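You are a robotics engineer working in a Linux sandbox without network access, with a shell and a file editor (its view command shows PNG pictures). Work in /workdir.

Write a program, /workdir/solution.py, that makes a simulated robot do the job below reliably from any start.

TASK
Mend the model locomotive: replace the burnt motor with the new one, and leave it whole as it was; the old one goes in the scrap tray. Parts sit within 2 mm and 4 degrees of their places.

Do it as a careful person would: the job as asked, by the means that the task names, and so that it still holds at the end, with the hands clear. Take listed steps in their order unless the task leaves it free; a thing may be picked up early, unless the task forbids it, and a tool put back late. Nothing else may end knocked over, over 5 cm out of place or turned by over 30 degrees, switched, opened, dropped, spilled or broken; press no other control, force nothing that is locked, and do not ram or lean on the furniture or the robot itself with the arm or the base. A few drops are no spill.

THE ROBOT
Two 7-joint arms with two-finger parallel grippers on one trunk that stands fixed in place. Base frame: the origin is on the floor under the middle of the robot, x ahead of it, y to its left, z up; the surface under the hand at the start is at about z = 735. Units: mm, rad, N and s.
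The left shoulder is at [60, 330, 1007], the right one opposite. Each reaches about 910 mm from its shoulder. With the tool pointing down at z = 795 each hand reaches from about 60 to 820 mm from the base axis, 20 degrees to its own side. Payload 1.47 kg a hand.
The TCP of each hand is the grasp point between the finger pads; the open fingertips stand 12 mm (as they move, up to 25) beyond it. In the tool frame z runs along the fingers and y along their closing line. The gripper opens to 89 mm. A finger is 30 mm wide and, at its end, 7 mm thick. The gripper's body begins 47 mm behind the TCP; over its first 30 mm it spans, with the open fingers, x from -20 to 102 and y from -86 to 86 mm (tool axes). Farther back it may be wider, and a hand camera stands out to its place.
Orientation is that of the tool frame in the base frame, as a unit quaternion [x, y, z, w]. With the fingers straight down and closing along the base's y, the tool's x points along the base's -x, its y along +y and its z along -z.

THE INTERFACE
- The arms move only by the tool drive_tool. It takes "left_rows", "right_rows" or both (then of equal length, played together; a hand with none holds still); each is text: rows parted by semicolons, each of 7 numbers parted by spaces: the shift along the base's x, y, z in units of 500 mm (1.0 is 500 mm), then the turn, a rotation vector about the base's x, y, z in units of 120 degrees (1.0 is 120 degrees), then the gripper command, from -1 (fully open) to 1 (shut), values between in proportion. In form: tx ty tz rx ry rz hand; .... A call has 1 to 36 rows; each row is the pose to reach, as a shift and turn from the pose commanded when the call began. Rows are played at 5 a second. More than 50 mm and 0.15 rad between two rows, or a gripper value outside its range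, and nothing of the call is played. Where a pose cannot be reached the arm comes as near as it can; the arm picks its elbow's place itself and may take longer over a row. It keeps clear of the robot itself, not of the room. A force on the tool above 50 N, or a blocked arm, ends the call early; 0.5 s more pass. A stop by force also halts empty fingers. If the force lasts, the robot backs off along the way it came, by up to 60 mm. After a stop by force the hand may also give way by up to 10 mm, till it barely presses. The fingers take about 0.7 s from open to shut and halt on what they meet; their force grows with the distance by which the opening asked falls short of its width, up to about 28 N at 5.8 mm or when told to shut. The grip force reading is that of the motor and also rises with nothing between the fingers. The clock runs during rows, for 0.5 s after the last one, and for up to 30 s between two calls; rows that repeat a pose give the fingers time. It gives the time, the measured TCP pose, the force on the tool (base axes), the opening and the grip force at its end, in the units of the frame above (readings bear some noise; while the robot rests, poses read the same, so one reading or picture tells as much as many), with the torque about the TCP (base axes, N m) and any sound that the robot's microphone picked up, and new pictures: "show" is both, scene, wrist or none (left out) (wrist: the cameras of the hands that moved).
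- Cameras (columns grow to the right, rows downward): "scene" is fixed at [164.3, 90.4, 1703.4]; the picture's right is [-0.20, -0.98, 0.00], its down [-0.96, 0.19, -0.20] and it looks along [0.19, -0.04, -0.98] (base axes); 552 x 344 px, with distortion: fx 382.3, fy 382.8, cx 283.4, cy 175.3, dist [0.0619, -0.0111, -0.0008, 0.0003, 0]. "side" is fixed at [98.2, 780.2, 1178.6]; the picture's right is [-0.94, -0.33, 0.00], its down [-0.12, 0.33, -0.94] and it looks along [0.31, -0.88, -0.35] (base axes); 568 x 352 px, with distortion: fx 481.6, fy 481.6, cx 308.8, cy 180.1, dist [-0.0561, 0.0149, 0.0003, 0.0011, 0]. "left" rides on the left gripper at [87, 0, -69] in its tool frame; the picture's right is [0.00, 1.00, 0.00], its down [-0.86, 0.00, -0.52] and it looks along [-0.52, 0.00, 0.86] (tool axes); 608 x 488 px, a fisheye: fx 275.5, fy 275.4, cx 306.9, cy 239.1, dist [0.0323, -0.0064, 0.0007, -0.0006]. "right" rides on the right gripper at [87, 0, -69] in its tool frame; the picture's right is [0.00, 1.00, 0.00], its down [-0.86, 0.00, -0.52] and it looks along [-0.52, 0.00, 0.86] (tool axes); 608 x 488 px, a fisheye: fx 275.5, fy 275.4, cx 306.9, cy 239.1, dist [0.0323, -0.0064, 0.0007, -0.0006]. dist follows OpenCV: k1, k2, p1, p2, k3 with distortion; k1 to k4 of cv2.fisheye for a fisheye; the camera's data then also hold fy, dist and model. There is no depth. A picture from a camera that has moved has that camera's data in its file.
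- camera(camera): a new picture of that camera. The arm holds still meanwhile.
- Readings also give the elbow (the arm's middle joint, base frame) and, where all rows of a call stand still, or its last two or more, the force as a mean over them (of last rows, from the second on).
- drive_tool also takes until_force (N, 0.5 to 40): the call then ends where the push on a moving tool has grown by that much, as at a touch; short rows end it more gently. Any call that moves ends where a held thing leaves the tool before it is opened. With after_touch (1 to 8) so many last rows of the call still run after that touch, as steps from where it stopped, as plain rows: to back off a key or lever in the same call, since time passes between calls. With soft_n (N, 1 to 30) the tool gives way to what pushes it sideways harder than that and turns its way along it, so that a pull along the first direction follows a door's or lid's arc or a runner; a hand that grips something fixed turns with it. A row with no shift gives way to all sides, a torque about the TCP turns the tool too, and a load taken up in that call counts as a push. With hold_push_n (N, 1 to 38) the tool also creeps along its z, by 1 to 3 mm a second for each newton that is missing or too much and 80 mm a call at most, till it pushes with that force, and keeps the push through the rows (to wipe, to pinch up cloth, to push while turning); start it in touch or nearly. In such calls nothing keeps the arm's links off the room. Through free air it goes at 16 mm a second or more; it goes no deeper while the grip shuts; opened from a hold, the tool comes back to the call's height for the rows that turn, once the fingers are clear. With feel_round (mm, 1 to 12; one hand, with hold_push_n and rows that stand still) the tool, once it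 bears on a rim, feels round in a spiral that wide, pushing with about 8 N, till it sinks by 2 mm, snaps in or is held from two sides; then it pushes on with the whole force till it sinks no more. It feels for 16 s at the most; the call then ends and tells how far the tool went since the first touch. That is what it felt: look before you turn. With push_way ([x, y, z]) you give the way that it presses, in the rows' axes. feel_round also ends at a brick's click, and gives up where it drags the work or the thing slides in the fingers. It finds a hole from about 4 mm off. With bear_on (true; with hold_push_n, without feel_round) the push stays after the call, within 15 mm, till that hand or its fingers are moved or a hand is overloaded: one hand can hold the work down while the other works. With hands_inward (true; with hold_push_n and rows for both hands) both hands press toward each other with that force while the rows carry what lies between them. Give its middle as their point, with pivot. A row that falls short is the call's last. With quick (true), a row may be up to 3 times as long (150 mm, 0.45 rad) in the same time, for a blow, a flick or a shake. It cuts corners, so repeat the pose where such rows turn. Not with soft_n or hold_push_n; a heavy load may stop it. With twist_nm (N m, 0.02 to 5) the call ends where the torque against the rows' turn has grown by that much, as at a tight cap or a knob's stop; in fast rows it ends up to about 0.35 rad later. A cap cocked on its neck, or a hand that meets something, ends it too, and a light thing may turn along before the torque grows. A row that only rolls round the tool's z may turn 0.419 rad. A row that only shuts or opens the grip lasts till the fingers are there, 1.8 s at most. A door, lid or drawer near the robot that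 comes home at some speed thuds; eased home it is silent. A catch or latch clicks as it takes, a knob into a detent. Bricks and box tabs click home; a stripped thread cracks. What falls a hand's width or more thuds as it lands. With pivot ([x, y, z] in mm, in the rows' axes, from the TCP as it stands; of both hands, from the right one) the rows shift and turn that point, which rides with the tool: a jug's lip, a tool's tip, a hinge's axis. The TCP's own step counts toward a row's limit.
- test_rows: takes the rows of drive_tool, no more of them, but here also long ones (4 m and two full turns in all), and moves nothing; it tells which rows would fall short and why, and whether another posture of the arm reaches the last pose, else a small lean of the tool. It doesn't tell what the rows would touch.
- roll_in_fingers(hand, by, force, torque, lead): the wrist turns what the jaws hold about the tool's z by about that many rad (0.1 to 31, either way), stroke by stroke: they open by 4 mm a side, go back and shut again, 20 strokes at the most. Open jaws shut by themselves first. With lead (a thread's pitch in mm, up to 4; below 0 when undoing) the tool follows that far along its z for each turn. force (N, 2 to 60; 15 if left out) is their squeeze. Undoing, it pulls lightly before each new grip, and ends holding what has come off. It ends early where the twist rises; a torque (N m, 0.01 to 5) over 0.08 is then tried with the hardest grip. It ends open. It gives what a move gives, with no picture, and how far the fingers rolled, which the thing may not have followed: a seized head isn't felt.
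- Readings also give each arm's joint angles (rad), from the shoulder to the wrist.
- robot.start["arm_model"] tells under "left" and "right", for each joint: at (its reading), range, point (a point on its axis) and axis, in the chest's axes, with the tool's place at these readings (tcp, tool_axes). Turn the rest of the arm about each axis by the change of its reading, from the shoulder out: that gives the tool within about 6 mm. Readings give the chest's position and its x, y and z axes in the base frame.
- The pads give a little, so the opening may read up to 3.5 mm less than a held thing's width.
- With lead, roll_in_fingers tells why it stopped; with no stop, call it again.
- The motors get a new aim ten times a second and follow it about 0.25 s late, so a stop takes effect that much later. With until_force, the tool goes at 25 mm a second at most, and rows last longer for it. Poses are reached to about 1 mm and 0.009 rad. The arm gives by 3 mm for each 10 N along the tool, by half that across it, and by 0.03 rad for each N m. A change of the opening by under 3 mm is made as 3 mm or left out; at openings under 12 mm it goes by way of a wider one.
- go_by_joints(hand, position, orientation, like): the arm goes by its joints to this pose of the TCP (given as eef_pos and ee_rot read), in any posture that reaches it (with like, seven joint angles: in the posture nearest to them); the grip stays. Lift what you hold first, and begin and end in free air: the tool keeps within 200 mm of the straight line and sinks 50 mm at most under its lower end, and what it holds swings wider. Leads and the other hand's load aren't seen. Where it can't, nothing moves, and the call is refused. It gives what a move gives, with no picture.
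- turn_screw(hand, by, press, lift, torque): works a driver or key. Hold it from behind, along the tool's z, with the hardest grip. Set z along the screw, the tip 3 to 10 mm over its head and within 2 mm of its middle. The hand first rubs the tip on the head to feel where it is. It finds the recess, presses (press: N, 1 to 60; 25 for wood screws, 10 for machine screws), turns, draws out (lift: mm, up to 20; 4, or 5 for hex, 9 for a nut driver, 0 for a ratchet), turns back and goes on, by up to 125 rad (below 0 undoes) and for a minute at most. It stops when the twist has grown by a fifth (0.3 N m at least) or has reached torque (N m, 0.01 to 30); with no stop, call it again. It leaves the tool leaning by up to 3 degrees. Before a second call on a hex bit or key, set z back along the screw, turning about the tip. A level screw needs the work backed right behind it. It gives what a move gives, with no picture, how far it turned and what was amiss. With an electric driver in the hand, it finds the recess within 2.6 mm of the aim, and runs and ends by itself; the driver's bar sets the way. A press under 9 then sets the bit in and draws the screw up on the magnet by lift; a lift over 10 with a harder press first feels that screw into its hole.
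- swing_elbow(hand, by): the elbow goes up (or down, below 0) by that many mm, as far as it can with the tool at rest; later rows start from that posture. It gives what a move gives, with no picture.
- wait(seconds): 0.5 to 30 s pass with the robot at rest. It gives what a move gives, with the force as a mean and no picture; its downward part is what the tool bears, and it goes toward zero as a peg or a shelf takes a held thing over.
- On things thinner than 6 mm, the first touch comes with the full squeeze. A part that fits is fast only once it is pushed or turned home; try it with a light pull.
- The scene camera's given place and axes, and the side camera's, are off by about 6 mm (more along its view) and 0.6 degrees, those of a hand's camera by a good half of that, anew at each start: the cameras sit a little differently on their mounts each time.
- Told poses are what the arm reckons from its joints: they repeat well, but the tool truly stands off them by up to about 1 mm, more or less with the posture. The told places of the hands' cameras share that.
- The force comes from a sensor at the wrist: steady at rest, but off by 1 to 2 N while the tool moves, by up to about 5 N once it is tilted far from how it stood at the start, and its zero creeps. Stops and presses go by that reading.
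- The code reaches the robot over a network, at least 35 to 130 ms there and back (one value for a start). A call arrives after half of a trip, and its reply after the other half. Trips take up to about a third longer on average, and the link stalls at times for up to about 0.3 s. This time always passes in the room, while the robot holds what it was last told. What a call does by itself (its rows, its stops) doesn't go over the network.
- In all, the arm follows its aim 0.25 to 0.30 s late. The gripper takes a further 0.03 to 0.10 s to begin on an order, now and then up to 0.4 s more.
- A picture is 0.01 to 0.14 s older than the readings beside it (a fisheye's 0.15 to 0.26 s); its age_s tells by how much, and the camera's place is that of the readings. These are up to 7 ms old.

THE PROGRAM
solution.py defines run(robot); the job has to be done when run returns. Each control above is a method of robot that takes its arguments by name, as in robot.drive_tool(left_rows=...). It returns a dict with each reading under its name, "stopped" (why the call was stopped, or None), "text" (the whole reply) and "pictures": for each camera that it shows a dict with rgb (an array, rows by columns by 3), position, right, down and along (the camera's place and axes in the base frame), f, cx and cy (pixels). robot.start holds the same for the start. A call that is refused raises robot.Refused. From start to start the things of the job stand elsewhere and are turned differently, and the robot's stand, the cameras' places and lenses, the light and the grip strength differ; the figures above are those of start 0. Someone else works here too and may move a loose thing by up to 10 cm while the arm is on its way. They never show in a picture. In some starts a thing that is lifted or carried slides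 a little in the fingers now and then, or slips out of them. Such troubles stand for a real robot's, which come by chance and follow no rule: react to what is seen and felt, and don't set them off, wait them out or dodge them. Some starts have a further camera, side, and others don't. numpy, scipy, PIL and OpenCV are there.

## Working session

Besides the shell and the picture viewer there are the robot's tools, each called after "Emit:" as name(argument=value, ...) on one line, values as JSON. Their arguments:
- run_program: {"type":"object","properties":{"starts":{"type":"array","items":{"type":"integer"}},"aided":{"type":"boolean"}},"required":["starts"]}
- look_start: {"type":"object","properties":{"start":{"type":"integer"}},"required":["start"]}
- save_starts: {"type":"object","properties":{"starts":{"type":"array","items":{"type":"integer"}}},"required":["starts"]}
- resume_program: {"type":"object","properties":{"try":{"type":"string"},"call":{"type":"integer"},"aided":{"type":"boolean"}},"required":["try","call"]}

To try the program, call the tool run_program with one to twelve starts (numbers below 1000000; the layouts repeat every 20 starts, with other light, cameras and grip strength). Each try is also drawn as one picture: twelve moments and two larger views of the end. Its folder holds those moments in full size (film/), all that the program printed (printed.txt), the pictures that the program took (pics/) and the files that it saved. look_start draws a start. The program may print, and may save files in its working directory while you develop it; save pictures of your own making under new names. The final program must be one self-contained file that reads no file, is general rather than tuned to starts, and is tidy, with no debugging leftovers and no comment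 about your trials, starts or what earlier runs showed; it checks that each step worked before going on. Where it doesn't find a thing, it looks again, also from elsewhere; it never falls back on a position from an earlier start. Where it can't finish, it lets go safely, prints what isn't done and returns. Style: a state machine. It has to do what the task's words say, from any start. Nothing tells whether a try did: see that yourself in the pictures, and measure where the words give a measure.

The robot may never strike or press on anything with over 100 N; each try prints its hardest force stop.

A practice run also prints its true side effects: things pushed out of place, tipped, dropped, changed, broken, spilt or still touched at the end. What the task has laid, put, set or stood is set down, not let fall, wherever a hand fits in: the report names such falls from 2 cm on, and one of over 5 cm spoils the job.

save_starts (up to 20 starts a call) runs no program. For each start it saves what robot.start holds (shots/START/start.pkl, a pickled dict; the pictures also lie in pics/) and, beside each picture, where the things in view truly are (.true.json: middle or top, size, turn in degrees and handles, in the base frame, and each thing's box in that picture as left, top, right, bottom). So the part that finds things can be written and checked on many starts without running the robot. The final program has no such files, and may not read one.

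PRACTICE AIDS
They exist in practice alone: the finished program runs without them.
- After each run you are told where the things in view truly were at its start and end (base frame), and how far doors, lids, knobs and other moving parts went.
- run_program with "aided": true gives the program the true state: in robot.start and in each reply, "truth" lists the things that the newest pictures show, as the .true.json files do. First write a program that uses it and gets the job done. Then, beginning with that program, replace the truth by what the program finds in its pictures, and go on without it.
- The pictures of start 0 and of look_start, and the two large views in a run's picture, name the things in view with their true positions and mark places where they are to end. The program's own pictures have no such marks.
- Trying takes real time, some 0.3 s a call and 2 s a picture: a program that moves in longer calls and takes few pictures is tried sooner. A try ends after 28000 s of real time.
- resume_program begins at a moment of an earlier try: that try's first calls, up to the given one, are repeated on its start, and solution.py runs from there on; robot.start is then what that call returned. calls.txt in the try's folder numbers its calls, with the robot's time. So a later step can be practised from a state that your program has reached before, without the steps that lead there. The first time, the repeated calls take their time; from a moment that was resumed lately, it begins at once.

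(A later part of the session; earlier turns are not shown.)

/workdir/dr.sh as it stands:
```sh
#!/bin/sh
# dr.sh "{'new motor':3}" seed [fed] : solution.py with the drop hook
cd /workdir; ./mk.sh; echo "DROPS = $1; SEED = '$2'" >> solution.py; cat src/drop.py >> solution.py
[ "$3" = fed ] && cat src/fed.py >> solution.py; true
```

```bash
cd /workdir && sed -n 1,430p src/d_job.py
```

```text
# ----------------------------------------------------------------------------------------- the job

TABLE_HEIGHT = 735.0
WORKSPACE = (450.0, 0.0)

# The board and the leaflet that stands on it, in the frame of the chassis (x to the robot's left,
# y toward the robot).
BOARD_LEVEL, BOARD_THICKNESS = -25.0, 9.0
BOARD = box(-265, 265, -120, 200, BOARD_LEVEL, BOARD_LEVEL)
SEARCH = box(-310, 310, -130, 250, -37, 55)
LEAFLET_FOOT, LEAFLET_SLOPE, LEAFLET_HEIGHT, LEAFLET_HALF_WIDTH = -118.0, 1.4, 280.0, 215.0
TRAY_FLOOR = 4.0

# The left hand holds the chassis down between the bogies, so that all wheels stay on the rails.
BRACE_LEAN, BRACE_SPARE, BRACE_FORCES = 62.0, 13.0, (10.0, 36.0)

# A part that has fallen over is handed to the left hand, which takes it by its end and rolls it upright.
HANDOVER = (20.0, 50.0, 95.0)

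TRIES, GRIPS = 4, 14

HOME, LAID, LOOSE, HELD, SCRAPPED = 'home', 'laid in', 'loose', 'held', 'scrapped'


@dataclasses.dataclass(eq=False)
class Thing:
    name: str
    shape: Shape
    frame: np.ndarray = None
    place: str = LOOSE
    askew: bool = False     # whether it may lie anywhere and any way up, as after a fall
    seat: float = 0.0       # height over the deck at which it is home
    entry: float = 0.0      # how far above that it meets the rim of its socket
    catch: float = 0.0      # how far above that it rests till it is pressed; 0 if it is not pressed
    top: float = 0.0        # height of the face that it is pressed on
    width: float = 0.0      # between the fingers
    grip: float = 0.0       # height of the TCP over its foot
    two_way: bool = False   # whether it may go in either way round
    brace: tuple = (48, 26)  # where along the deck, and how far apart, the left fingers bear while it is pulled


@dataclasses.dataclass
class Grip:
    frame: np.ndarray       # of the hand
    width: float            # of what is between the fingers
    opening: float
    overlap: float = 0.0    # how far the open hand reaches into other things; below 0, its room to spare


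def between_fingers(points, tips):
    """From where to where along the closing line points, given in the hand's frame, lie between the fingers."""
    inside = points[(abs(points[:, 0]) < 16) & (points[:, 2] > tips), 1]
    return (inside.min(), inside.max()) if len(inside) > 10 else (-OPEN, OPEN)


def grip_across(tips, part, spare):
    """The grip that has its fingertips at this frame, moved along the closing line to the part's middle."""
    first, last = between_fingers(carried(inv(tips) @ part.frame, part.shape.skin), 0)
    width = last - first
    return Grip(tips @ pose(0, (first + last) / 2, finger_reach(width)), width, min(width + spare, OPEN))


def squared(in_hand, shape, width):
    """A part's frame in the hand, once the closing fingers have squared and centred it."""
    axis = abs(in_hand[1, :3]).argmax()
    swing = pose(*carried(in_hand, shape.middle))
    swing[:3, :3] = Rotation.align_vectors([Y], [in_hand[:3, axis] * np.sign(in_hand[1, axis])])[0].as_matrix()
    in_hand = swing @ pose(*-swing[:3, 3]) @ in_hand
    return pose(y=-np.mean(between_fingers(carried(in_hand, shape.skin), -finger_reach(width)))) @ in_hand


class Job:
    """A state machine: each state is a method that returns the next state."""

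    def __init__(self, robot):
        self.robot, self.readings = robot, dict(robot.start)
        self.left, self.right = Hand(robot, 'left', self.readings), Hand(robot, 'right', self.readings)
        self.bracket = inv(self.right.frame) @ camera_frame(robot.start['pictures']['right'])
        self.mount = np.zeros(6)
        self.chassis = Thing('chassis', chassis_shape())
        self.tray = Thing('scrap tray', tray_shape())
        self.shell = Thing('shell', shell_shape(), place=HOME, seat=0, entry=9, catch=1, top=42.8, width=36.6, grip=39,
                           brace=(43, 31.5))
        self.decoder = Thing('decoder', decoder_shape(), place=HOME, seat=14, entry=5.1, catch=1, top=18, width=19.6,
                             grip=36.5)
        self.weight = Thing('weight', weight_shape(), place=HOME, seat=0, entry=4.8, top=23, width=20.8, grip=34)
        motor = dict(seat=-4, entry=5.8, catch=2, top=20, width=16, grip=32, two_way=True)
        self.burnt = Thing('burnt motor', motor_shape('brown', 'brown'), place=HOME, **motor)
        self.new = Thing('new motor', motor_shape('grey', 'gold'), **motor)
        self.parts = [self.burnt, self.new, self.weight, self.decoder, self.shell]
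        self.part = self.goal = self.target = self.in_hand = self.idle = self.left_idle = self.trouble = None
        self.setbacks, self.grips = collections.Counter(), collections.Counter()

    def run(self):
        state = self.find_locomotive
        while state:
            try:
                state = state()
            except (Trouble, self.robot.Refused) as trouble:
                print('%s: %s' % (state.__name__, trouble))
                state, self.trouble = self.recover, trouble

    # ------------------------------------------------------------------------------------- states

    def find_locomotive(self):
        """Find the locomotive roughly, and make the left hand ready beside it."""
        deck = TABLE_HEIGHT + BOARD_THICKNESS - BOARD_LEVEL
        around = pose(*WORKSPACE, deck, 90)
        self.left.swing_to(around @ pose(420, 30, 230))
        self.right.swing_to(around @ pose(-100, 20, 230))
        for view in self.overviews(around):
            frame, score = spot(view, self.shell.shape, WORKSPACE, 320, deck)
            if score > 0.45:
                self.place_chassis(facing(frame, around))
                self.park_left()
                return self.measure_locomotive
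        raise Trouble('the locomotive is not in sight')

    def measure_locomotive(self):
        """Look at it from all sides and touch its roof: that gives its frame and the camera's mount."""
        whole = Shape(self.shell.shape.solids, [*self.shell.shape.edges, *rectangle(-98.6, 98.6, 18.5, 0)])
        fits = []
        for yaw, ahead, height in ((-90, 25, 125), (-90, 40, 80), (180, 10, 85), (90, 55, 90), (0, 20, 125), (0, 10, 78)):
            guess = self.chassis.frame
            view = self.look(guess @ pose(yaw=yaw) @ pose(ahead, 0, height), OPEN)
            fit = Fit([view], whole, guess, (9, 9, 5, 3, 1.5, 1) if len(fits) < 4 else (4, 4, 3, 1, 1, 1))
            for level in guess[2, 3] + np.array([0, -6, 6, -12, 12, -18, 18]):
                if fit.support < 0.7:
                    spotted = facing(spot(view, self.shell.shape, guess[:2, 3], 38, level)[0], guess)
                    fit = max(fit, Fit([view], whole, spotted, (9, 9, 4, 3, 1.5, 1)), key=lambda fit: fit.support)
            if fit.support > 0.5:
                fits.append(fit)
                self.mount, frame = calibrate(fits, guess)
                self.place_chassis(frame)
        if len(fits) < 5:
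            raise Trouble('the locomotive could not be measured')
        gap = self.feel_top(self.shell, 12)
        self.right.move(raised(self.right.frame, 20))
        self.mount, frame = calibrate(fits, raised(self.chassis.frame, gap))
        self.place_chassis(frame)
        return self.survey

    def survey(self):
        """See where the tray and the loose parts lie, so that they are known to be in the way."""
        missing = [self.tray] + [part for part in self.parts if part.place == LOOSE and not part.askew]
        for view in self.overviews(self.chassis.frame):
            for thing in list(missing):
                frame = self.spot_on_board(view, thing)
                if frame is not None:
                    missing.remove(thing)
                    if thing.frame is None or norm((frame - thing.frame)[:2, 3]) > 12:
                        thing.frame = frame
            if not missing:
                break
        for thing in missing:
            if thing.frame is None:
                raise Trouble('the %s is not in sight' % thing.name)
        return self.choose

    def choose(self):
        """Decide which part is moved next, and where to."""
        if self.part and self.part.place == HELD:
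            return self.carry
        if self.setbacks[self.part] > TRIES or self.grips[self.part] > GRIPS:
            return self.withdraw
        if self.right.wound_up:
            self.unwind()
        for self.part in self.parts:
            if self.part.askew:
                return self.search
            if self.part.place == LAID:
                self.goal = LOOSE
                return self.locate
        if self.burnt.place == HOME:
            self.part = [part for part in self.parts if part.place == HOME][-1]
            self.goal = SCRAPPED if self.part is self.burnt else LOOSE
        elif self.burnt.place != SCRAPPED:
            self.part, self.goal = self.burnt, SCRAPPED
        else:
            waiting = [part for part in self.parts[1:] if part.place != HOME]
            if not waiting:
                return self.inspect
            self.part, self.goal = waiting[0], HOME
        return self.locate

    def locate(self):
        """Measure the part from close by, right before it is gripped."""
        part = self.part
        if part.place in (HOME, LAID):
            if not self.check_seat(part):
                raise Trouble('the %s is not in its seat' % part.name)
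            return self.grip
        self.find(part)
        part.askew = part.place == LOOSE and self.usual_grip(part).overlap > 0
        return self.choose if part.askew or part.place == SCRAPPED else self.grip

    def search(self):
        """See how a part lies that has fallen or is hemmed in, and decide how it is put right."""
        part = self.part
        self.goal = SCRAPPED if part is self.burnt else LOOSE
        if part is not self.burnt and norm((part.frame - self.chassis.frame)[:2, 3]) < 15 and self.check_seat(part):
            part.place, part.askew = LAID, False
            return self.choose
        self.find_askew(part)
        middle, (yaw, pitch, roll) = carried(part.frame, part.shape.middle), numbers(part.frame)[3:]
        floor = self.floor_under(part, middle)
        lying = part.shape.lying(pose(*middle[:2], floor, yaw), 0, roll)
        if abs(pitch) < 450 / part.shape.length and middle[2] < carried(lying, part.shape.middle)[2] + 4:
            part.frame = lying
            if part is self.burnt and floor > self.board_height:
                part.place, part.askew = SCRAPPED, False
            elif part is not self.burnt and abs(roll) < 12:
                part.askew = self.usual_grip(part).overlap > -1
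        if not part.askew:
            return self.choose
        return self.grip if self.in_socket(part) or self.any_grip(part).overlap < 0 else self.drag

    def drag(self):
        """Bear on a hemmed-in part with the shut fingertips, and draw it into the open."""
        part, hand = self.part, self.right
        self.grips[part] += 1
        skin, middle = carried(part.frame, part.shape.skin), carried(part.frame, part.shape.middle)
        top = skin[norm((skin - middle)[:, :2], axis=1) < 14, 2].max()
        tips = facing(pose(*middle[:2], top, numbers(part.frame)[3]), pose(yaw=135))
        self.travel(tips @ pose(z=finger_reach(0) + 8), 0)
        if not hand.touch(hand.frame[2, 3] - finger_reach(0) - top + 8):
            raise Trouble('the top of the %s is not felt' % part.name)
        shift = self.way_out(part)
        hand.play(hand.way(pose(*shift) @ hand.frame, 2.5), hold_push_n=4)
        part.frame = pose(*shift) @ part.frame
        hand.move(raised(hand.frame, 25))
        return self.choose

    def grip(self):
        """Lower the open fingers around the part, and close them."""
        part, hand = self.part, self.right
        self.grips[part] += 1
        if part.place != LOOSE:
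            grip = Grip(part.frame @ pose(z=part.grip), part.width, part.width + 12)
        else:
            grip = self.any_grip(part) if part.askew else self.usual_grip(part)
        tips = carried(grip.frame, hand_skin(grip.opening))[:, 2].min()
        self.travel(raised(grip.frame, carried(part.frame, part.shape.skin)[:, 2].max() + 5 - tips), grip.opening)
        hand.move(raised(grip.frame, hand.frame[2, 3] - grip.frame[2, 3]), rest=1)
        if hand.move(grip.frame, step=4, rest=1, until_force=5):
            raise Trouble('the fingers met something beside the %s' % part.name)
        self.idle = hand.force
        hand.set_fingers(0)
        if hand.width < 3 or abs(hand.width - grip.width + 1) > (8 if part.askew else 2.6):
            raise Trouble('the fingers did not close on the %s' % part.name)
        self.in_hand = squared(inv(hand.frame) @ part.frame, part.shape, grip.width)
        if part.two_way and not part.askew:
            self.in_hand = facing(self.in_hand, pose())
        if part.catch and self.in_socket(part):
            return self.pull_off
        part.place = HELD
        return self.carry

    def pull_off(self):
        """Pull the part out of its catch while the left hand holds the chassis down."""
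        part, hand = self.part, self.right
        start, idle, pull = hand.frame[2, 3], self.idle, 0.0
        self.brace()
        for _ in range(30):
            needed = np.clip(1.8 * pull + 5, *BRACE_FORCES)
            if self.left.force[2] - self.left_idle[2] < needed - 3 and not self.left.bear(self.left_idle, needed):
                break
            hand.shift(z=1.0)
            pull, rise = idle[2] - hand.force[2], hand.frame[2, 3] - start
            if hand.heard('pop') or (rise > part.catch + 2 and pull < 2):
                part.place = HELD
                break
            if pull > 38 or rise > 9:
                break
        if part.place != HELD:
            hand.bear(idle, 0)
        self.park_left()
        if part.place != HELD:
            raise Trouble('the %s did not come off' % part.name)
        return self.carry

    def carry(self):
        """Take the part to just above where it is to go."""
        part = self.part
        if self.goal == HOME:
            self.travel(self.seat_of(part) @ inv(self.in_hand))
            return self.lay_in
        if self.goal == SCRAPPED:
            self.find(self.tray)
            self.target = self.place_in_tray()
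        elif self.can_be_turned(part):
            return self.turn_over
        else:
            self.target = self.free_place(part)
        self.travel(raised(self.target @ inv(self.in_hand), 20 if part.askew else 0))
        return self.set_down

    def turn_over(self):
        """Hand the part to the left hand by its end, let that roll it upright, and take it back."""
        part, right, left = self.part, self.right, self.left
        shape, held = part.shape, facing(self.in_hand, pose())
        depth = min(20, shape.length / 2 - 17.5)
        end = pose(*carried(held, shape.middle + (shape.length / 2 - depth, 0, 0)), pitch=90)
        self.travel(self.chassis.frame @ pose(*HANDOVER, 0, BRACE_LEAN) @ inv(end))
        taking, width = right.frame @ end @ pose(z=finger_reach(20)), np.ptp(shape.hull[1])
        first, turn = {1: (90, -90), -1: (90, 90)}.get(round(numbers(held)[5] / 90), (180, -180))
        left.move(taking @ pose(z=60), width + 14)
        left.roll(first)
        if left.move(taking @ pose(yaw=first), step=5, rest=1, until_force=3):
            raise Trouble('the left hand met the %s' % part.name)
        left.set_fingers(0)
        if left.width < 8:
            raise Trouble('the left hand did not get the %s' % part.name)
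        in_left, part.place = inv(left.frame) @ right.frame @ self.in_hand, LOOSE
        part.frame = raised(self.chassis.frame @ pose(*HANDOVER[:2]), BOARD_LEVEL)
        right.set_fingers(right.width + 14)
        right.move(right.frame @ pose(z=50), part.width + 18, step=12)
        left.roll(turn)
        part.frame = left.frame @ in_left
        if right.move(facing(part.frame, right.frame) @ pose(-4, 0, part.grip), step=4, rest=1, until_force=3):
            raise Trouble('the right hand met the %s' % part.name)
        right.set_fingers(0)
        if abs(right.width - part.width + 1) > 3:
            raise Trouble('the right hand did not get the %s back' % part.name)
        self.in_hand, part.place = squared(inv(right.frame) @ part.frame, shape, part.width), HELD
        self.park_left()
        return self.carry

    def set_down(self):
        """Lower the part till it stands on the board or in the tray, and let it go."""
        part, hand = self.part, self.right
        self.check_hold()
        goal, doubt = self.target @ inv(self.in_hand), 20 if part.askew else 4
        hand.move(raised(goal, hand.frame[2, 3] - goal[2, 3]))
        if hand.move(raised(goal, doubt), step=5, until_force=4):
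            hand.move(raised(hand.frame, 15))
            raise Trouble('something lies where the %s is to go' % part.name)
        if not hand.touch(doubt + 14, 2.5, 1):
            raise Trouble('nothing is under the %s' % part.name)
        self.let_go()
        if not part.askew:
            self.find(part)
        return self.choose

    def lay_in(self):
        """Lower the part into its socket with little force, giving way to the socket's bevels."""
        part, hand = self.part, self.right
        self.check_hold()
        home = self.seat_of(part) @ inv(self.in_hand)
        hand.move(raised(home, hand.frame[2, 3] - home[2, 3]), rest=1)
        hand.move(raised(home, part.entry + 2.5), step=5, rest=2, until_force=4)
        for x, y in ((0, 0), (1.2, 0), (-1.2, 0), (0, 1.2), (0, -1.2), (2.4, 0), (-2.4, 0)):
            aim = self.seat_of(part) @ pose(x, y) @ inv(self.in_hand)
            hand.move(raised(aim, part.entry + 2), rest=2)
            idle = hand.force
            if self.sink(aim, (part.entry + part.catch) / 2 + 0.3) or self.sticks(idle):
                self.let_go()
                part.place = LAID
                return self.press
            self.check_hold()
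        raise Trouble('the %s does not go into its socket' % part.name)

    def press(self):
        """Press the part home with the shut fingertips, and feel that it has gone down."""
        part, hand = self.part, self.right
        if not self.check_seat(part):
            raise Trouble('the %s is not in its socket' % part.name)
        gap = self.feel_top(part, 6)
        for least in (14, 40):
            if part.catch and gap < part.catch + 2.2 and (least < 40 or gap > 0.5):
                self.push_home(part, least)
                gap = self.feel_top(part, 5)
        hand.move(raised(hand.frame, 10))
        if gap > 0.6:
            raise Trouble('the %s stands %.1f mm too high' % (part.name, gap))
        part.place = HOME
        return self.choose

    def inspect(self):
        """See that the locomotive is whole and the burnt motor is in the tray."""
        self.part = self.shell
        if not self.check_seat(self.shell):
            self.shell.place = LAID
            raise Trouble('the shell is not in its seat')
        self.part = self.burnt
        self.find(self.tray)
        self.find(self.burnt)
        return self.withdraw if self.burnt.place == SCRAPPED else self.choose

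    def withdraw(self):
        """Lift the hands clear, and say how the job stands."""
        try:
            self.free_hands()
            self.right.move(raised(self.right.frame, 80))
        except (Trouble, self.robot.Refused) as trouble:
            print('The hands may not be clear: %s' % trouble)
        undone = ['the %s is not in place' % part.name for part in self.parts[1:] if part.place != HOME]
        if self.burnt.place != SCRAPPED:
            undone.append('the burnt motor is not in the scrap tray')
        print('Not done: ' + '; '.join(undone) if undone else 'The locomotive is mended.')

    def recover(self):
        """After a step that failed: get to a safe state and look around, or give up with empty hands."""
        part, hand = self.part, self.right
        self.setbacks[part] += 1
        if self.setbacks[part] > TRIES + (2 if part else 0):
            return self.withdraw
        if part and part.place == HELD and hand.holds:
            self.park_left()
            if self.setbacks[part] > TRIES:
                self.goal = LOOSE
        else:
            if part and part.place == HELD:
                part.frame = levelled(hand.frame @ self.in_hand)
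                part.frame[2, 3] = self.board_height
            if part and part.place not in (HOME, LAID):
                part.place, part.askew = LOOSE, True
            self.free_hands()
        if part is None:
            return self.find_locomotive
        if hand.wound_up or isinstance(self.trouble, OutOfReach):
            self.unwind()
        return self.survey

    # ------------------------------------------------------------------------------------ knowing

    @property
    def board_height(self):
```

```bash
cd /workdir && sed -n 431,870p src/d_job.py
```

```text
        return self.chassis.frame[2, 3] + BOARD_LEVEL

    def place_chassis(self, frame):
        self.chassis.frame = frame
        for part in self.parts:
            if part.place == HOME:
                part.frame = self.seat_of(part)

    def seat_of(self, part):
        return raised(self.chassis.frame, part.seat)

    def in_socket(self, part):
        """Whether the part lies so near its seat that the socket may hold it."""
        off = carried(inv(self.seat_of(part)) @ part.frame, part.shape.middle) - part.shape.middle
        return (abs(off) < (14, 8, part.entry + 7)).all()

    def others(self, *but):
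        things = [self.chassis, self.tray, *self.parts]
        return [thing for thing in things if thing not in but and thing.frame is not None and thing.place != HELD]

    def bodies(self, *but):
        bodies = [(thing.frame, thing.shape.boxes) for thing in self.others(*but)]
        if self.part and self.part.place == HELD and self.part not in but:
            bodies.append((self.right.frame @ self.in_hand, self.part.shape.boxes))
        return bodies

    def terrain(self, margin, *but):
        return Terrain(self.chassis.frame, [carried(t.frame, t.shape.skin) for t in self.others(*but)], margin)

    # ------------------------------------------------------------------------------------ looking

    def board_points(self):
        around = pose(*WORKSPACE, TABLE_HEIGHT - BOARD_LEVEL, 90) if self.chassis.frame is None else self.chassis.frame
        return carried(around, box_skin(BOARD, 12))

    def look(self, goal=None, opening=None):
        """The right hand's view once it has come to rest, where it stands or as near goal as is safe."""
        hand = self.right
        if goal is not None:
            self.travel(goal, opening)
        hand.play([hand.frame] * 4, show='wrist')
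        fingers = hand_boxes(hand.width)[3:] + [[-3, 3], [-1.5, 1.5], [-3, 0]]
        return View(self.readings['pictures']['right'], hand.frame @ self.bracket, self.mount,
                    [(hand.frame, fingers)], self.board_points())

    def overviews(self, around):
        """Views of the whole board, one after the other."""
        for x, y in ((-50, 20), (70, 70), (-150, 90)):
            goal = around @ pose(x, y, 230)
            if self.chassis.frame is None:
                self.right.move(goal)
            yield self.look(None if self.chassis.frame is None else goal)
        picture = self.robot.camera(camera='scene')['pictures']['scene']
        yield View(picture, camera_frame(picture), np.zeros(6), [], self.board_points())

    def check_seat(self, part):
        """Measure the chassis and the part on it; tells whether the part sits in its socket."""
        for ahead, height in ((12, 0), (35, 25)):
            above = self.chassis.frame @ pose(ahead, 0, max(part.seat + part.shape.height, 25) + 33 + height)
            view = self.look(above, OPEN)
            fit = Fit([view], part.shape, self.seat_of(part), (5, 3, 1.5, 2, 1, 1), self.bodies(part))
            if part is not self.shell:
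                self.measure_chassis(view)
            elif part.place == HOME and fit.support > 0.45:
                self.place_chassis(level_like(fit.frame, self.chassis.frame))
            off = numbers(inv(self.seat_of(part)) @ fit.frame)
            if part is self.burnt or (fit.support > 0.35 and (abs(off[:3]) < (3, 2, 3.5)).all()):
                part.frame = self.seat_of(part) @ pose(z=0 if part.place == HOME else off[2])
                return True
        return False

    def measure_chassis(self, view):
        fit = Fit([view], self.chassis.shape, self.chassis.frame, (5, 3, 0.4, 1.5, 0.3, 0.3), self.bodies(self.chassis))
        if fit.support > 0.5:
            self.place_chassis(level_like(fit.frame, self.chassis.frame))

    def check_hold(self):
        """Take note of how far the part has slid in the fingers."""
        if not self.part.askew:
            fit = Fit([self.look()], self.part.shape, self.right.frame @ self.in_hand, (8, 1, 8, 0.7, 10, 0.7))
            x, _, z, _, pitch, _ = fit.change
            if fit.support > 0.5:
                self.in_hand = self.in_hand @ pose(x * (abs(x) > 2.5), 0, (z - 0.5) * (abs(z - 0.5) > 1),
                                                   pitch=pitch * (abs(pitch) > 2))

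    def floor_under(self, thing, position):
        if thing is not self.tray and self.tray.frame is not None:
            if within(self.tray.shape.hull, carried(inv(self.tray.frame), position)):
                return self.board_height + TRAY_FLOOR
        return self.board_height

    def spot_on_board(self, view, thing):
        """The rough frame of an upright thing in an overview, or None."""
        frame, score = spot(view, thing.shape, self.chassis.frame[:2, 3], 340, self.board_height, self.before_leaflet)
        if score > 0.3:
            return frame if thing.frame is None else facing(frame, thing.frame)

    def before_leaflet(self, points):
        return carried(inv(self.chassis.frame), points)[..., 1] > LEAFLET_FOOT

    def find(self, thing):
        """Measure a loose thing from close by. If it is not where it was, search the board for it."""
        def places():
            yield thing.frame
            for view in self.overviews(self.chassis.frame):
                frame = self.spot_on_board(view, thing)
                if frame is not None:
                    yield frame

        for thing.frame in places():
            for _ in range(3):
                guess = thing.frame
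                view = self.look(*self.viewpoint(thing))
                frame, score = spot(view, thing.shape, guess[:2, 3], 38, self.floor_under(thing, guess[:3, 3]))
                fit = Fit([view], thing.shape, facing(frame, guess), (7, 7, 0.7, 8, 0.7, 0.7), self.bodies(thing))
                if score < 0.2 or fit.support < (0.2 if thing is self.burnt else 0.4):
                    break
                thing.frame = level_like(fit.frame, frame)
                moved = numbers(inv(guess) @ thing.frame)
                if norm(moved[:2]) < 15 and abs(moved[3]) < 15:
                    if thing is self.burnt:
                        thing.place = SCRAPPED if frame[2, 3] > self.board_height + 1 else LOOSE
                    return
        raise Trouble('the %s is not to be found' % thing.name)

    def viewpoint(self, thing):
        holding = self.part.place == HELD
        if thing is self.tray:
            above = pose(*thing.frame[:3, 3], numbers(self.chassis.frame)[3]) @ pose(45, 0, 75)
        else:
            above = pose(*thing.frame[:3, 3], numbers(self.usual_grip(thing).frame)[3])
            above = above @ pose(10, 0, max(thing.shape.height + 33, 60))
        return above, None if holding else OPEN

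    def glances(self, part):
        """Close views of a part from along its length and from its sides, as far as there is room."""
        hand, terrain, views = self.right, self.terrain(5), []
        yaw = min(numbers(part.frame)[3] + np.array([0, 180]), key=lambda yaw: abs(hand.unwound(pose(yaw=yaw))[3] + 200))
        over = pose(*carried(part.frame, part.shape.middle), yaw)
        for x, y in ((65, 90), (-25, 0), (65, -90), (105, 0), (15, -60), (15, 60)):
            goal = over @ pose(x, y, 45 + 0.35 * part.shape.length)
            if len(views) < 4 and hand.reaches(goal) and terrain.overlap(carried(goal, hand_skin(OPEN))) < 40:
                views.append(self.look(goal, OPEN))
        return views

    def seek(self, views, part, centre, reach, cell, tried=()):
        """Where in the free room around centre, away from the places tried, the part's colours are; and the score."""
        terrain, to_chassis = self.terrain(0, part), inv(self.chassis.frame)

        def free(points):
            cells, levels = terrain.cells(points)
            clear = (levels > terrain.heights[cells] - 4) & self.before_leaflet(points)
            clear &= (levels > BOARD_LEVEL) | ~within(BOARD, carried(to_chassis, points))
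            for place in tried:
                clear &= norm(points - place, axis=1) > 30
            return clear

        x, y, _ = carried(to_chassis, centre)
        bounds = box(x - reach, x + reach, y - reach, y + reach, -37, 55).clip(SEARCH[:, :1], SEARCH[:, 1:])
        return Cloud(views, part.shape, self.chassis.frame, bounds, cell, free, self.bodies(part)).best()

    def measure_askew(self, part):
        """The frame of a part that is known roughly and may lie any way up, and how sure it is."""
        shape, bodies, views = part.shape, self.bodies(part), self.glances(part)
        if len(views) < 2:
            return part.frame, 0
        for thing in self.others(part, self.chassis):
            if thing.place == LOOSE and not thing.askew and norm((thing.frame - part.frame)[:2, 3]) < 130:
                fit = Fit(views, thing.shape, thing.frame, (7, 7, 0.7, 6, 0.7, 0.7), self.bodies(thing))
                if fit.support > 0.45:
                    thing.frame = level_like(fit.frame, thing.frame)
        frame, score = self.seek(views, part, carried(part.frame, shape.middle), shape.length / 2 + 35, 1.5)
        axle = pose(*carried(frame, shape.middle) - 2 * Z, *numbers(frame)[3:5])
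        fits = [Fit(views, shape, axle @ pose(roll=roll) @ pose(*-shape.middle), (4, 4, 4, 7, 7, 8), bodies)
                for roll in range(0, 360, 45)]
        fit = max(fits, key=lambda fit: fit.support + (part is self.new) * terminal_evidence(views, fit.frame, bodies))
        return fit.frame, score + fit.support

    def find_askew(self, part):
        """Search for a part that may lie any way up: first near where it was, then all over the board."""
        views = list(itertools.islice(self.overviews(self.chassis.frame), 3))
        last, tried, best = part.frame, [], (part.frame, 0)
        for reach in (80, 600, 600, 600):
            part.frame, score = self.seek(views, part, last[:3, 3], reach, 3.5, tried)
            if score > 0.2:
                tried.append(carried(part.frame, part.shape.middle))
                best = max(best, self.measure_askew(part), key=lambda found: found[1])
            if best[1] > 1.1:
                break
        part.frame = facing(best[0], last) if best[1] > 0.8 else last
        if best[1] <= 0.8:
            raise Trouble('the %s is not to be found' % part.name)

    # ----------------------------------------------------------------------------------- planning

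    def usual_grip(self, part):
        """The grip of an upright loose part with which it can be laid in."""
        return self.roomiest(part, [
            (Grip(part.frame @ pose(0, 0, part.grip + higher, turn), part.width, part.width + spare), higher - spare)
            for turn, (spare, higher) in itertools.product((0, 180), ((14, 0), (8, 0), (8, 3)))])

    def any_grip(self, part):
        """A grip from above for a part that lies anyhow: across it or by its ends."""
        middle = carried(part.frame, part.shape.middle)
        skin = carried(part.frame, part.shape.skin)
        under = pose(*middle[:2], skin[norm((skin - middle)[:, :2], axis=1) < 20, 2].min(), numbers(part.frame)[3])
        return self.roomiest(part, [
            (grip_across(under @ pose(yaw=turn) @ pose(along, 0, height), part, spare),
             height + abs(along + 4) / 4 + (5 if turn % 180 else 0) - spare / 2)
            for turn, along, height, spare
            in itertools.product((0, 90, 180, 270), (-4, 4, -12, 12), (3, 7), (20, 14, 8))])

    def roomiest(self, part, choices):
        """Of grips with their costs, the cheapest that is in reach and leaves room for the fingers."""
        terrain, hand, rated = self.terrain(2, part), self.right, []
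        for grip, cost in choices:
            if grip.width < OPEN - 5:
                grip.overlap = terrain.overlap(carried(grip.frame, hand_skin(grip.opening)))
                cost += 10 * max(grip.overlap + 1, 0) + abs(hand.unwound(grip.frame)[3] + 270) / 100
                rated.append((cost + (0 if hand.reaches(grip.frame) else 500), grip))
        return min(rated, key=lambda choice: choice[0])[1]

    def can_be_turned(self, part):
        """Whether the held part has fallen over, and is held level, with its end free for the left hand."""
        lengthwise = abs(self.in_hand[0, 0]) > 0.99 and carried(self.in_hand, part.shape.middle)[0] > 2
        return lengthwise and tilt(self.in_hand) > 45 and self.setbacks[part] <= TRIES

    def way_out(self, part):
        """The shift along the board that takes a part farthest from other things without running into them."""
        skin = carried(part.frame, part.shape.skin[::3])
        low = skin * (1, 1, 0) + (0, 0, self.board_height)
        close, wide = self.terrain(0, part), self.terrain(16, part)

        def cost(shift):
            blocked = max(close.share_in(skin + share * shift + 2 * Z) for share in (0.25, 0.5, 0.75, 1))
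            off_board = np.mean(~within(BOARD, carried(inv(self.chassis.frame), skin + shift)))
            return 10 * blocked + wide.share_in(low + shift) + off_board + norm(shift) / 300

        angles = np.radians(np.arange(0, 360, 15))
        return min((length * np.array([np.cos(angle), np.sin(angle), 0]) for angle in angles for length in (25, 40, 60)),
                   key=cost)

    def free_place(self, part):
        """A frame on the bare board that leaves room for the fingers around everything.

        It is near the chassis and within easy reach, but off the ways that the motors go.
        """
        shape, floor = part.shape, raised(self.chassis.frame, BOARD_LEVEL)
        lying = self.handiest([shape.lying(floor @ pose(yaw=yaw), *self.attitude())
                               for yaw in ((0, 180) if part.two_way else (0,))])
        cover = np.vstack([carried(lying, box_skin(shape.hull, 8)),
                           carried(lying @ inv(self.in_hand), hand_skin(self.right.width + 14)[::3]),
                           carried(floor @ pose(z=part.grip), hand_skin(part.width + 14)[::3])])
        bodies = [carried(thing.frame, thing.shape.skin) for thing in self.others()]
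        bodies.append(carried(self.chassis.frame, box_skin(box(90, 265, -30, 30, BOARD_LEVEL, 0), 3)))
        if self.new.place == LOOSE and part is not self.new:
            bodies.append(carried(self.new.frame, box_skin(box(-20, 20, -28, 28, 0, 20), 3)))
        half = shape.hull[:2, 1]
        places = np.array(list(itertools.product(*[np.arange(low + edge, high - edge, 6)
                                                   for (low, high), edge in zip(BOARD, half + 25)])))
        ways = np.vstack([np.linspace(0, carried(inv(floor), thing.frame[:3, 3])[:2], 20)
                          for thing in (self.tray, self.new) if thing is not part])
        aside = norm((abs(places[:, None] - ways) - half).clip(min=0), axis=2).min(1)
        shifts = places @ floor[:3, :2].T
        costs = (norm(places, axis=1) - 3 * aside.clip(max=100) + 60 * (places[:, 1] > 0)
                 + 5 * (self.right.stretch(floor[:3, 3] + shifts) + 100).clip(min=0))
        terrains = [Terrain(self.chassis.frame, bodies, margin) for margin in (26, 14, 8)]
        for place, terrain in zip(*np.divmod(np.argsort(costs[:, None] + (0, 50, 200), axis=None), 3)):
            if terrains[terrain].overlap(cover + shifts[place]) < -1:
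                return pose(*shifts[place]) @ lying
        raise Trouble('there is no room for the %s' % part.name)

    def place_in_tray(self):
        floors = [self.tray.frame @ pose(0, 0, TRAY_FLOOR, yaw) for yaw in (0, 180)]
        return self.handiest([self.part.shape.lying(floor, *self.attitude()) for floor in floors])

    def attitude(self):
        """The held part's pitch and roll for setting down: level, or as it hangs if it lay askew."""
        return numbers(self.in_hand)[4:] if self.part.askew else (0, 0)

    def handiest(self, frames):
        """Of these frames for the held part, the one that suits the wrist best."""
        return min(frames, key=lambda frame: abs(self.right.unwound(frame @ inv(self.in_hand))[3] + 220))

    # ------------------------------------------------------------------------------------- moving

    def travel(self, goal, opening=None):
        """Go up, across and down to goal, or to above it, as low as hand and load keep clear of all."""
        hand, terrain = self.right, self.terrain(5)
        widths = {round(hand.width), round(hand.width if opening is None else opening)}
        body = np.vstack([hand_skin(width) for width in widths])
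        loaded = self.part and self.part.place == HELD
        if loaded:
            body = np.vstack([body, carried(self.in_hand, self.part.shape.skin)])

        def lowest(frame, over_board):
            points = carried(frame, body)
            return frame[2, 3] + max(terrain.overlap(points) + 6, self.board_height + over_board - points[:, 2].min())

        # A loose thing may have been moved, so a longer way passes over the tallest of them everywhere.
        tips = (0, 0, -finger_reach(0))
        headroom = self.shell.shape.height + 5 if norm((carried(goal, tips) - carried(hand.frame, tips))[:2]) > 25 else 10
        end = max(goal[2, 3], lowest(goal, 10))
        cruise = max(end, *[lowest(frame, headroom) for frame in [hand.frame, *hand.way(goal, 6)]])
        if hand.frame[2, 3] < cruise - 2:
            hand.move(raised(hand.frame, cruise - hand.frame[2, 3]), step=15)
        hand.move(raised(goal, cruise - goal[2, 3]), opening, step=15 if loaded else 30)
        if cruise > end + 2:
            hand.move(raised(goal, max(end, min(cruise, lowest(goal, 60))) - goal[2, 3]), step=20)
            if hand.move(raised(goal, end - goal[2, 3]), step=5, until_force=4):
                raise Trouble('something is in the way')

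    def sink(self, aim, depth):
        """Lower the held part toward aim; tells whether it came to rest less than depth above it."""
        hand, idle, stalls = self.right, self.right.force, 0
        for _ in range(30):
            push, miss = hand.force - idle, (aim - hand.frame)[:3, 3]
            if push[2] > 1.5 and -miss[2] < depth:
                hand.shift(z=0.25 * push[2])
                return True
            stalls += push[2] > 5
            if stalls > 3:
                break
            sideways = 0.25 * push[:2] if norm(push) > 1 else 0.5 * miss[:2]
            hand.shift(*sideways.clip(-0.8, 0.8), -0.8 if push[2] <= 5 else 0)
        return False

    def sticks(self, idle):
        """Lift the held part a little; if the chassis hangs on it, lower it again and tell so."""
        hand = self.right
        for _ in range(3):
            hand.shift(z=1.7)
            if hand.force[2] - idle[2] < -1.5:
                return hand.bear(idle, 3)
        return False

    def let_go(self):
        part, hand = self.part, self.right
        part.frame, part.place = hand.frame @ self.in_hand, LOOSE
        if not part.askew:
            part.frame = levelled(part.frame)
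        hand.set_fingers(hand.width + 11)
        hand.move(raised(hand.frame, part.shape.height + 8), step=12)

    def unwind(self):
        """Bring the right arm back to its usual posture, high over the board."""
        hand, high = self.right, self.chassis.frame @ pose(-80, 70, 230)
        with contextlib.suppress(OutOfReach):
            hand.move(raised(hand.frame, high[2, 3] - 50 - hand.frame[2, 3]))
            hand.move(pose(*high[:3, 3], *numbers(hand.frame)[3:]))
        hand.swing_to(high)

    def gap_over(self, part):
        """How far the shut fingertips stand above the part's top as it is when home."""
        return self.right.frame[2, 3] - finger_reach(0) - self.seat_of(part)[2, 3] - part.top

    def feel_top(self, part, margin):
        """Touch the part's top with the shut fingertips; tells how far it stands above home."""
        hand, above = self.right, self.seat_of(part) @ pose(z=part.top + finger_reach(0) + margin)
        if hand.opening:
            hand.move(raised(above, 8), 0, step=12, rest=4)
        hand.move(above, rest=2)
        idle = hand.force[2]
        if not hand.touch(2 * margin + 3, 2.5, 1):
            raise Trouble('the top of the %s is not felt' % part.name)
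        for _ in range(4):
            if hand.force[2] - idle < 2:
                hand.shift(z=-0.6)
        return self.gap_over(part)

    def push_home(self, part, least):
        """Push on until the part snaps in or, if it is of the silent kind, bears that force at home."""
        hand = self.right
        idle = hand.force - (0, 0, 2.5)
        for _ in range(40):
            hand.step_straight(idle, -1.0)
            push = hand.force[2] - idle[2]
            if hand.heard('snap', 'click') or push > 41 or (part.two_way and push > least and self.gap_over(part) < 0.4):
                break
        hand.step_straight(idle, -0.7)
        hand.bear(idle, 1)

    def brace_frame(self, x, z):
        """The left hand's frame, leaning along the chassis, with its fingers' lowest corners at x, z."""
        return self.chassis.frame @ pose(x, 0, z, 0, BRACE_LEAN) @ pose(-15, 0, finger_reach(30))

    def brace(self):
        """Set the left fingers on the deck, one on either side of what stands on it."""
        hand, (x, opening) = self.left, self.part.brace
        hand.move(self.brace_frame(130, 25), opening + BRACE_SPARE, rest=1)
        self.left_idle = hand.force
        if hand.move(self.brace_frame(x, 5), step=10, rest=1, until_force=5):
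            raise Trouble('the left hand met something on the chassis')
        hand.set_fingers(opening)
        for _ in range(2):
            hand.step_straight(self.left_idle, 0)
        if not hand.touch(10):
            raise Trouble('the left hand does not feel the deck')

    def park_left(self):
        """Take the left hand off the chassis or the part, to where the right one has room everywhere."""
        hand, parked = self.left, self.brace_frame(320, 150)
        if self.left_idle is not None:
            hand.bear(self.left_idle, 0)
            hand.move(raised(hand.frame, 6), self.part.brace[1] + BRACE_SPARE, step=3)
            hand.move(self.brace_frame(130, 30), step=20)
            self.left_idle = None
        rolled = (numbers(inv(parked) @ hand.frame)[3] + 90) % 360 - 90
        if hand.holds and self.part.place != HELD:
            hand.roll(-rolled)
            hand.touch(140)
            rolled = 0
        if hand.holds or rolled > 10:
            hand.set_fingers(hand.width + 14)
            hand.move(hand.frame @ pose(z=60), step=15)
            hand.roll(-rolled)
        hand.move(parked, 45)

    def free_hands(self):
        """Let go of whatever the hands grip, and take them off the work."""
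        hand = self.right
        if hand.holds:
            hand.set_fingers(hand.width + 11)
        if self.chassis.frame is not None:
            self.park_left()
        if hand.frame[2, 3] < TABLE_HEIGHT + 160:
            hand.move(raised(hand.frame, 35), step=12)



def run(robot):
    Job(robot).run()
```

```bash
cd /workdir && grep -n -A14 "STATE drag" runs/035_start101/log.txt | cut -c1-220 | head -30; ./dr.sh "{'decoder':2,'new motor':2}" a; wc -l solution.py; cat ed.py; cat exp.sh res.py x4.py
```

```text
36:STATE drag burnt motor t=338.8 J 1.1 0.2 -0.1 2.3 0.0 0.7 1.9 | -0.2 -0.1 -0.3 2.4 0.9 1.5 -2.5 mount 
37-    16 r n4 [ 354.2  -25.   816.  -217.    -0.1    0.1] e [ 0.5 -0.6 -0.2  0.  -0.1  0.1] F [-0.7 -0.1  0.3] T [0.02, -0.09, -0.02] w 0.0 L-0.2 
38-    17 r n1 [ 354.1  -25.1  815.9 -217.    -0.1    0.1] e [ 0.6 -0.4 -0.3  0.  -0.1  0.1] F [-0.5 -0.2  0.4] T [0.03, -0.06, -0.02] w 0.0 L-0.4 
39-    18 r n2 [ 354.6  -26.6  806.1 -217.     0.4   -0.4] e [-0.7  0.5 -0.   0.   0.4 -0.4] F [-0.3 -0.4 -0.1] T [0.05, -0.03, -0.01] w 0.0 L-0.4  until_force
40-    19 r n17 [ 354.8  -26.4  788.4 -217.     0.3   -0.3] e [-0.1 -0.3  7.6 -0.  -0.1  0. ] F [-1.3 -0.5  0.6] T [0.06, -0.18, -0.01] w 0.0 L-0.3 stopped in row 14 (right hand): the force on the tool changed by as much
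41-    20 r n25 [ 339.3   30.9  788.3 -217.1    0.4   -0.4] e [-0.4  0.5 -0.1 -0.1  0.1 -0. ] F [-0.3 -1.5  3.2] T [0.04, -0.09, -0.01] w 0.0 L-0.1  hold_push_n
42-    21 r n1 [ 338.5   30.6  811.9 -217.     0.4   -0.4] e [ 0.5  0.7 -1.4  0.1 -0.  -0. ] F [-0.4  0.   0.2] T [-0.02, -0.03, -0.01] w 0.0 L0.1 
43-STATE choose burnt motor t=356.3 J 1.0 0.2 -0.1 2.3 0.0 0.6 1.6 | -0.2 -0.1 -0.3 2.4 0.9 1.5 -2.5 mount 
44-STATE search burnt motor t=356.3 J 1.0 0.2 -0.1 2.3 0.0 0.6 1.6 | -0.2 -0.1 -0.3 2.4 0.9 1.5 -2.5 mount 
45-    22 r n13 [ 339.1   31.2  999.2 -217.     0.4   -0.4] e [-0.1 -0.8  0.3  0.   0.   0. ] F [-0.6 -0.4  0.3] T [0.04, -0.08, -0.01] w 0.0 L-0.1 
46-    23 r n8 [ 378.9  -85.   998.2 -269.8   -0.3   -0. ] e [-0.   0.5 -0.7  0.1 -0.3 -0. ] F [-0.7 -0.3  0.2] T [0.03, -0.08, -0.01] w 0.0 L-0.3 
47-    24 r n4 [ 378.9  -84.5  998.5 -269.6   -0.3   -0. ] e [ 0.5 -0.   0.3  0.2  0.   0. ] F [-0.9 -0.3  0.1] T [0.03, -0.11, -0.01] w 0.0 L-0.3  show
48-  TRUTH new[343, -204, 754] y-172.0 t0 bridge[309, 108, 755] y-90.0 t0 decoder[478, 98, 753] y-88.0 t0 shell[471, -192, 765] y-90.0 t0 burnt[339, 32, 754] y-43.0 t0 chassis[399, -36, 770] y-90.0 t0 tray[292, -43, 756]
49-    25 r n5 [ 329.5   34.7  999.  -270.2    0.     0.2] e [-0.2 -0.3  0.1 -0.3  0.   0.2] F [-0.6  0.1  0.5] T [-0.02, -0.08, -0.01] w 0.0 L-0.5 
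50-    26 r n4 [ 329.6   34.6  999.1 -270.2    0.     0.2] e [-0.1 -0.1  0.1  0.   0.  -0. ] F [-0.6 -0.1  0.3] T [0.01, -0.06, -0.01] w 0.0 L-0.4  show
1674 solution.py
import re
A,B,C,D,G='src/a_model.py','src/b_vision.py','src/c_hand.py','src/d_job.py','src/dbg.py'
def sub(f,a,b):
    s=open(f).read(); assert s.count(a)==1,(f,a,s.count(a)); open(f,'w').write(s.replace(a,b))
def method(f,name,new):
    s=open(f).read(); m=re.search(r'    def %s\(self.*?(?=\n    (def |@|# -{5})|\n\n\n(def|class|@)|\Z)'%name,s,re.S); assert m,name
    open(f,'w').write(s[:m.start()]+(new.strip('\n')+'\n' if new else '')+s[m.end()+(0 if new else 1):])
def function(f,name,new):
    s=open(f).read(); m=re.search(r'^def %s\(.*?(?=\n\n\n|\Z)'%name,s,re.S|re.M); assert m,name
    open(f,'w').write(s[:m.start()]+new.strip('\n')+s[m.end():])
#!/bin/sh
# exp.sh file.py : solution.py = prog + dbg + experiment (which redefines run)
cd /workdir; ./mk.sh; cat res.py $1 >> solution.py


def resumed(robot, mount, things, bracket=None):
    """A Job in the state saved in a view pickle."""
    job = Job.__new__(Job)
    start = dict(robot.start)
    class R:
        pass
    pics = start.get('pictures') or {}
    if 'right' not in pics:
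        robot.start.update(robot.drive_tool(right_rows='0 0 0 0 0 0 %f' % (1 - 2 * min(89, start['right_gripper_width']) / 89), show='wrist'))
    job.__init__(robot)
    job.mount = np.array(mount)
    for t in [job.chassis, job.tray, *job.parts]:
        f, pl = things[t.name]
        t.frame, t.place = (None if f is None else pose(*f)), pl
    job.left.opening = 0
    return job
MOUNT = [0.482, 1.502, -7.563, 0.103, -0.04, 0.399]
THINGS = {'chassis': ([399.3, -34.94, 768.9, 90.11, 0.0, 0.0], 'loose'), 'scrap tray': ([293.01, -39.68, 743.9, -60.0, 0.0, 0.0], 'loose'), 'burnt motor': ([355.15, -24.48, 764.35, -35.78, 11.47, 180.0], 'loose'), 'new motor': ([344.67, -204.02, 743.9, 10.0, 0.0, 0.0], 'loose'), 'weight': ([308.57, 108.31, 743.9, 89.92, 0.0, 0.0], 'loose'), 'decoder': ([477.92, 98.8, 743.9, 92.01, 0.0, 0.0], 'loose'), 'shell': ([471.56, -191.53, 743.9, 90.06, 0.0, 0.0], 'loose')}
def run(robot):
    job = resumed(robot, MOUNT, THINGS); job.left.opening = 45
    job.part = job.burnt; job.burnt.askew = True
    job.find_locomotive = job.choose
    job.run()
```

Emit:
run_program(starts=[65,66,67], aided=true)

```text
start 65: the program ran to its end; ended at 852 s after 538 calls; force stops 0; side effects: none; picture: runs/036_start65/film.png
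truly, at the start (base frame, mm): new motor middle [329.0, 25.0, 754.0], turned -43.0 degrees; locomotive shell middle [400.0, 15.0, 790.0], turned -90.0 degrees; scrap tray top [285.0, 180.0, 748.0], turned -90.0 degrees; locomotive leaflet middle [617.0, 15.0, 877.0], turned -90.0 degrees; locomotive chassis middle [400.0, 15.0, 770.0], turned -90.0 degrees; cream project board middle [460.0, 15.0, 749.0], turned -90.0 degrees; scrap tray middle [285.0, 180.0, 756.0], turned -90.0 degrees; blue lead middle [490.0, 421.0, 737.0]; yellow lead middle [575.0, 421.0, 737.0]
truly, at the end (base frame, mm): new motor middle [400.0, 14.0, 775.0], turned 90.0 degrees; locomotive shell middle [399.0, 14.0, 790.0], turned -90.0 degrees; burnt motor middle [286.0, 180.0, 758.0], turned -90.0 degrees; scrap tray top [285.0, 180.0, 748.0], turned -90.0 degrees; scrap tray middle [285.0, 180.0, 756.0], turned -90.0 degrees; blue lead middle [490.0, 421.0, 737.0]; locomotive chassis middle [399.0, 14.0, 770.0], turned -90.0 degrees; yellow lead middle [575.0, 421.0, 737.0]; cream project board middle [460.0, 15.0, 749.0], turned -90.0 degrees; blue plug middle [470.0, 574.0, 741.0], turned 180.0 degrees; blue plug middle [510.0, 574.0, 741.0], turned -180.0 degrees; yellow plug middle [555.0, 574.0, 741.0], turned -180.0 degrees; yellow plug middle [595.0, 574.0, 741.0], turned 180.0 degrees; locomotive leaflet middle [625.0, 10.0, 877.0], turned -90.0 degrees
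carry: the right hand was stopped: the held thing left the tool (hook)
carry: the right hand was stopped: the held thing left the tool (hook)
carry: the right hand was stopped: the held thing left the tool (hook)
carry: the right hand was stopped: the held thing left the tool (hook)
The locomotive is mended.

start 66: the program ran to its end; ended at 619 s after 337 calls; force stops 0; side effects: loco chassis was pushed out of place; picture: runs/036_start66/film.png
truly, at the start (base frame, mm): new motor middle [437.0, -114.0, 754.0], turned 135.0 degrees; locomotive shell middle [450.0, 65.0, 790.0], turned -90.0 degrees; scrap tray top [358.0, 101.0, 748.0], turned -94.0 degrees; locomotive chassis middle [450.0, 65.0, 770.0], turned -90.0 degrees; locomotive leaflet middle [667.0, 65.0, 877.0], turned -90.0 degrees; cream project board middle [510.0, 65.0, 749.0], turned -90.0 degrees; scrap tray middle [358.0, 101.0, 756.0], turned -94.0 degrees
truly, at the end (base frame, mm): new motor middle [452.0, -110.0, 785.0], turned 91.0 degrees; bridge weight middle [522.0, 52.0, 755.0], turned -90.0 degrees; decoder board middle [505.0, -73.0, 753.0], turned -90.0 degrees; locomotive shell middle [317.0, -81.0, 765.0], turned -90.0 degrees; burnt motor middle [357.0, 101.0, 758.0], turned -93.0 degrees; scrap tray top [358.0, 101.0, 748.0], turned -94.0 degrees; locomotive chassis middle [452.0, -81.0, 775.0], turned -89.0 degrees; blue lead middle [540.0, 471.0, 737.0]; cream project board middle [510.0, 65.0, 749.0], turned -90.0 degrees; yellow lead middle [625.0, 471.0, 737.0]; scrap tray middle [358.0, 101.0, 756.0], turned -94.0 degrees; locomotive leaflet middle [674.0, 68.0, 877.0], turned -89.0 degrees; blue plug middle [520.0, 624.0, 741.0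], turned 180.0 degrees; blue plug middle [560.0, 624.0, 741.0], turned -180.0 degrees; yellow plug middle [605.0, 624.0, 741.0], turned -180.0 degrees; yellow plug middle [645.0, 624.0, 741.0], turned 180.0 degrees
carry: the right hand was stopped: the held thing left the tool (hook)
carry: the right hand was stopped: the held thing left the tool (hook)
carry: something is in the way
carry: something is in the way
carry: something is in the way
carry: something is in the way
carry: something is in the way
carry: something is in the way
Not done: the new motor is not in place; the weight is not in place; the decoder is not in place; the shell is not in place

start 67: the program ran to its end; ended at 1310 s after 739 calls; force stops 0; side effects: none; picture: runs/036_start67/film.png
truly, at the start (base frame, mm): new motor middle [395.0, -47.0, 754.0], turned 45.0 degrees; locomotive shell middle [450.0, 115.0, 790.0], turned -90.0 degrees; scrap tray top [335.0, 280.0, 748.0], turned -90.0 degrees; scrap tray middle [335.0, 280.0, 756.0], turned -90.0 degrees; locomotive chassis middle [450.0, 115.0, 770.0], turned -90.0 degrees; locomotive leaflet middle [667.0, 115.0, 877.0], turned -90.0 degrees; cream project board middle [510.0, 115.0, 749.0], turned -90.0 degrees
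truly, at the end (base frame, mm): new motor middle [450.0, 114.0, 775.0], turned 90.0 degrees; locomotive shell middle [450.0, 114.0, 790.0], turned -90.0 degrees; burnt motor middle [335.0, 281.0, 758.0], turned -90.0 degrees; scrap tray top [335.0, 280.0, 748.0], turned -90.0 degrees; scrap tray middle [335.0, 280.0, 756.0], turned -90.0 degrees; blue lead middle [540.0, 521.0, 737.0]; locomotive chassis middle [450.0, 114.0, 770.0], turned -90.0 degrees; yellow lead middle [625.0, 521.0, 737.0]; cream project board middle [510.0, 115.0, 749.0], turned -90.0 degrees; blue plug middle [520.0, 675.0, 741.0], turned -180.0 degrees; blue plug middle [560.0, 675.0, 741.0], turned -180.0 degrees; yellow plug middle [605.0, 675.0, 741.0], turned -180.0 degrees; yellow plug middle [645.0, 675.0, 741.0], turned -180.0 degrees; locomotive leaflet middle [672.0, 117.0, 877.0], turned -89.0 degrees
carry: the right hand was stopped: the held thing left the tool (hook)
carry: the right hand was stopped: the held thing left the tool (hook)
carry: the right hand was stopped: the held thing left the tool (hook)
carry: the right hand was stopped: the held thing left the tool (hook)
The locomotive is mended.
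```

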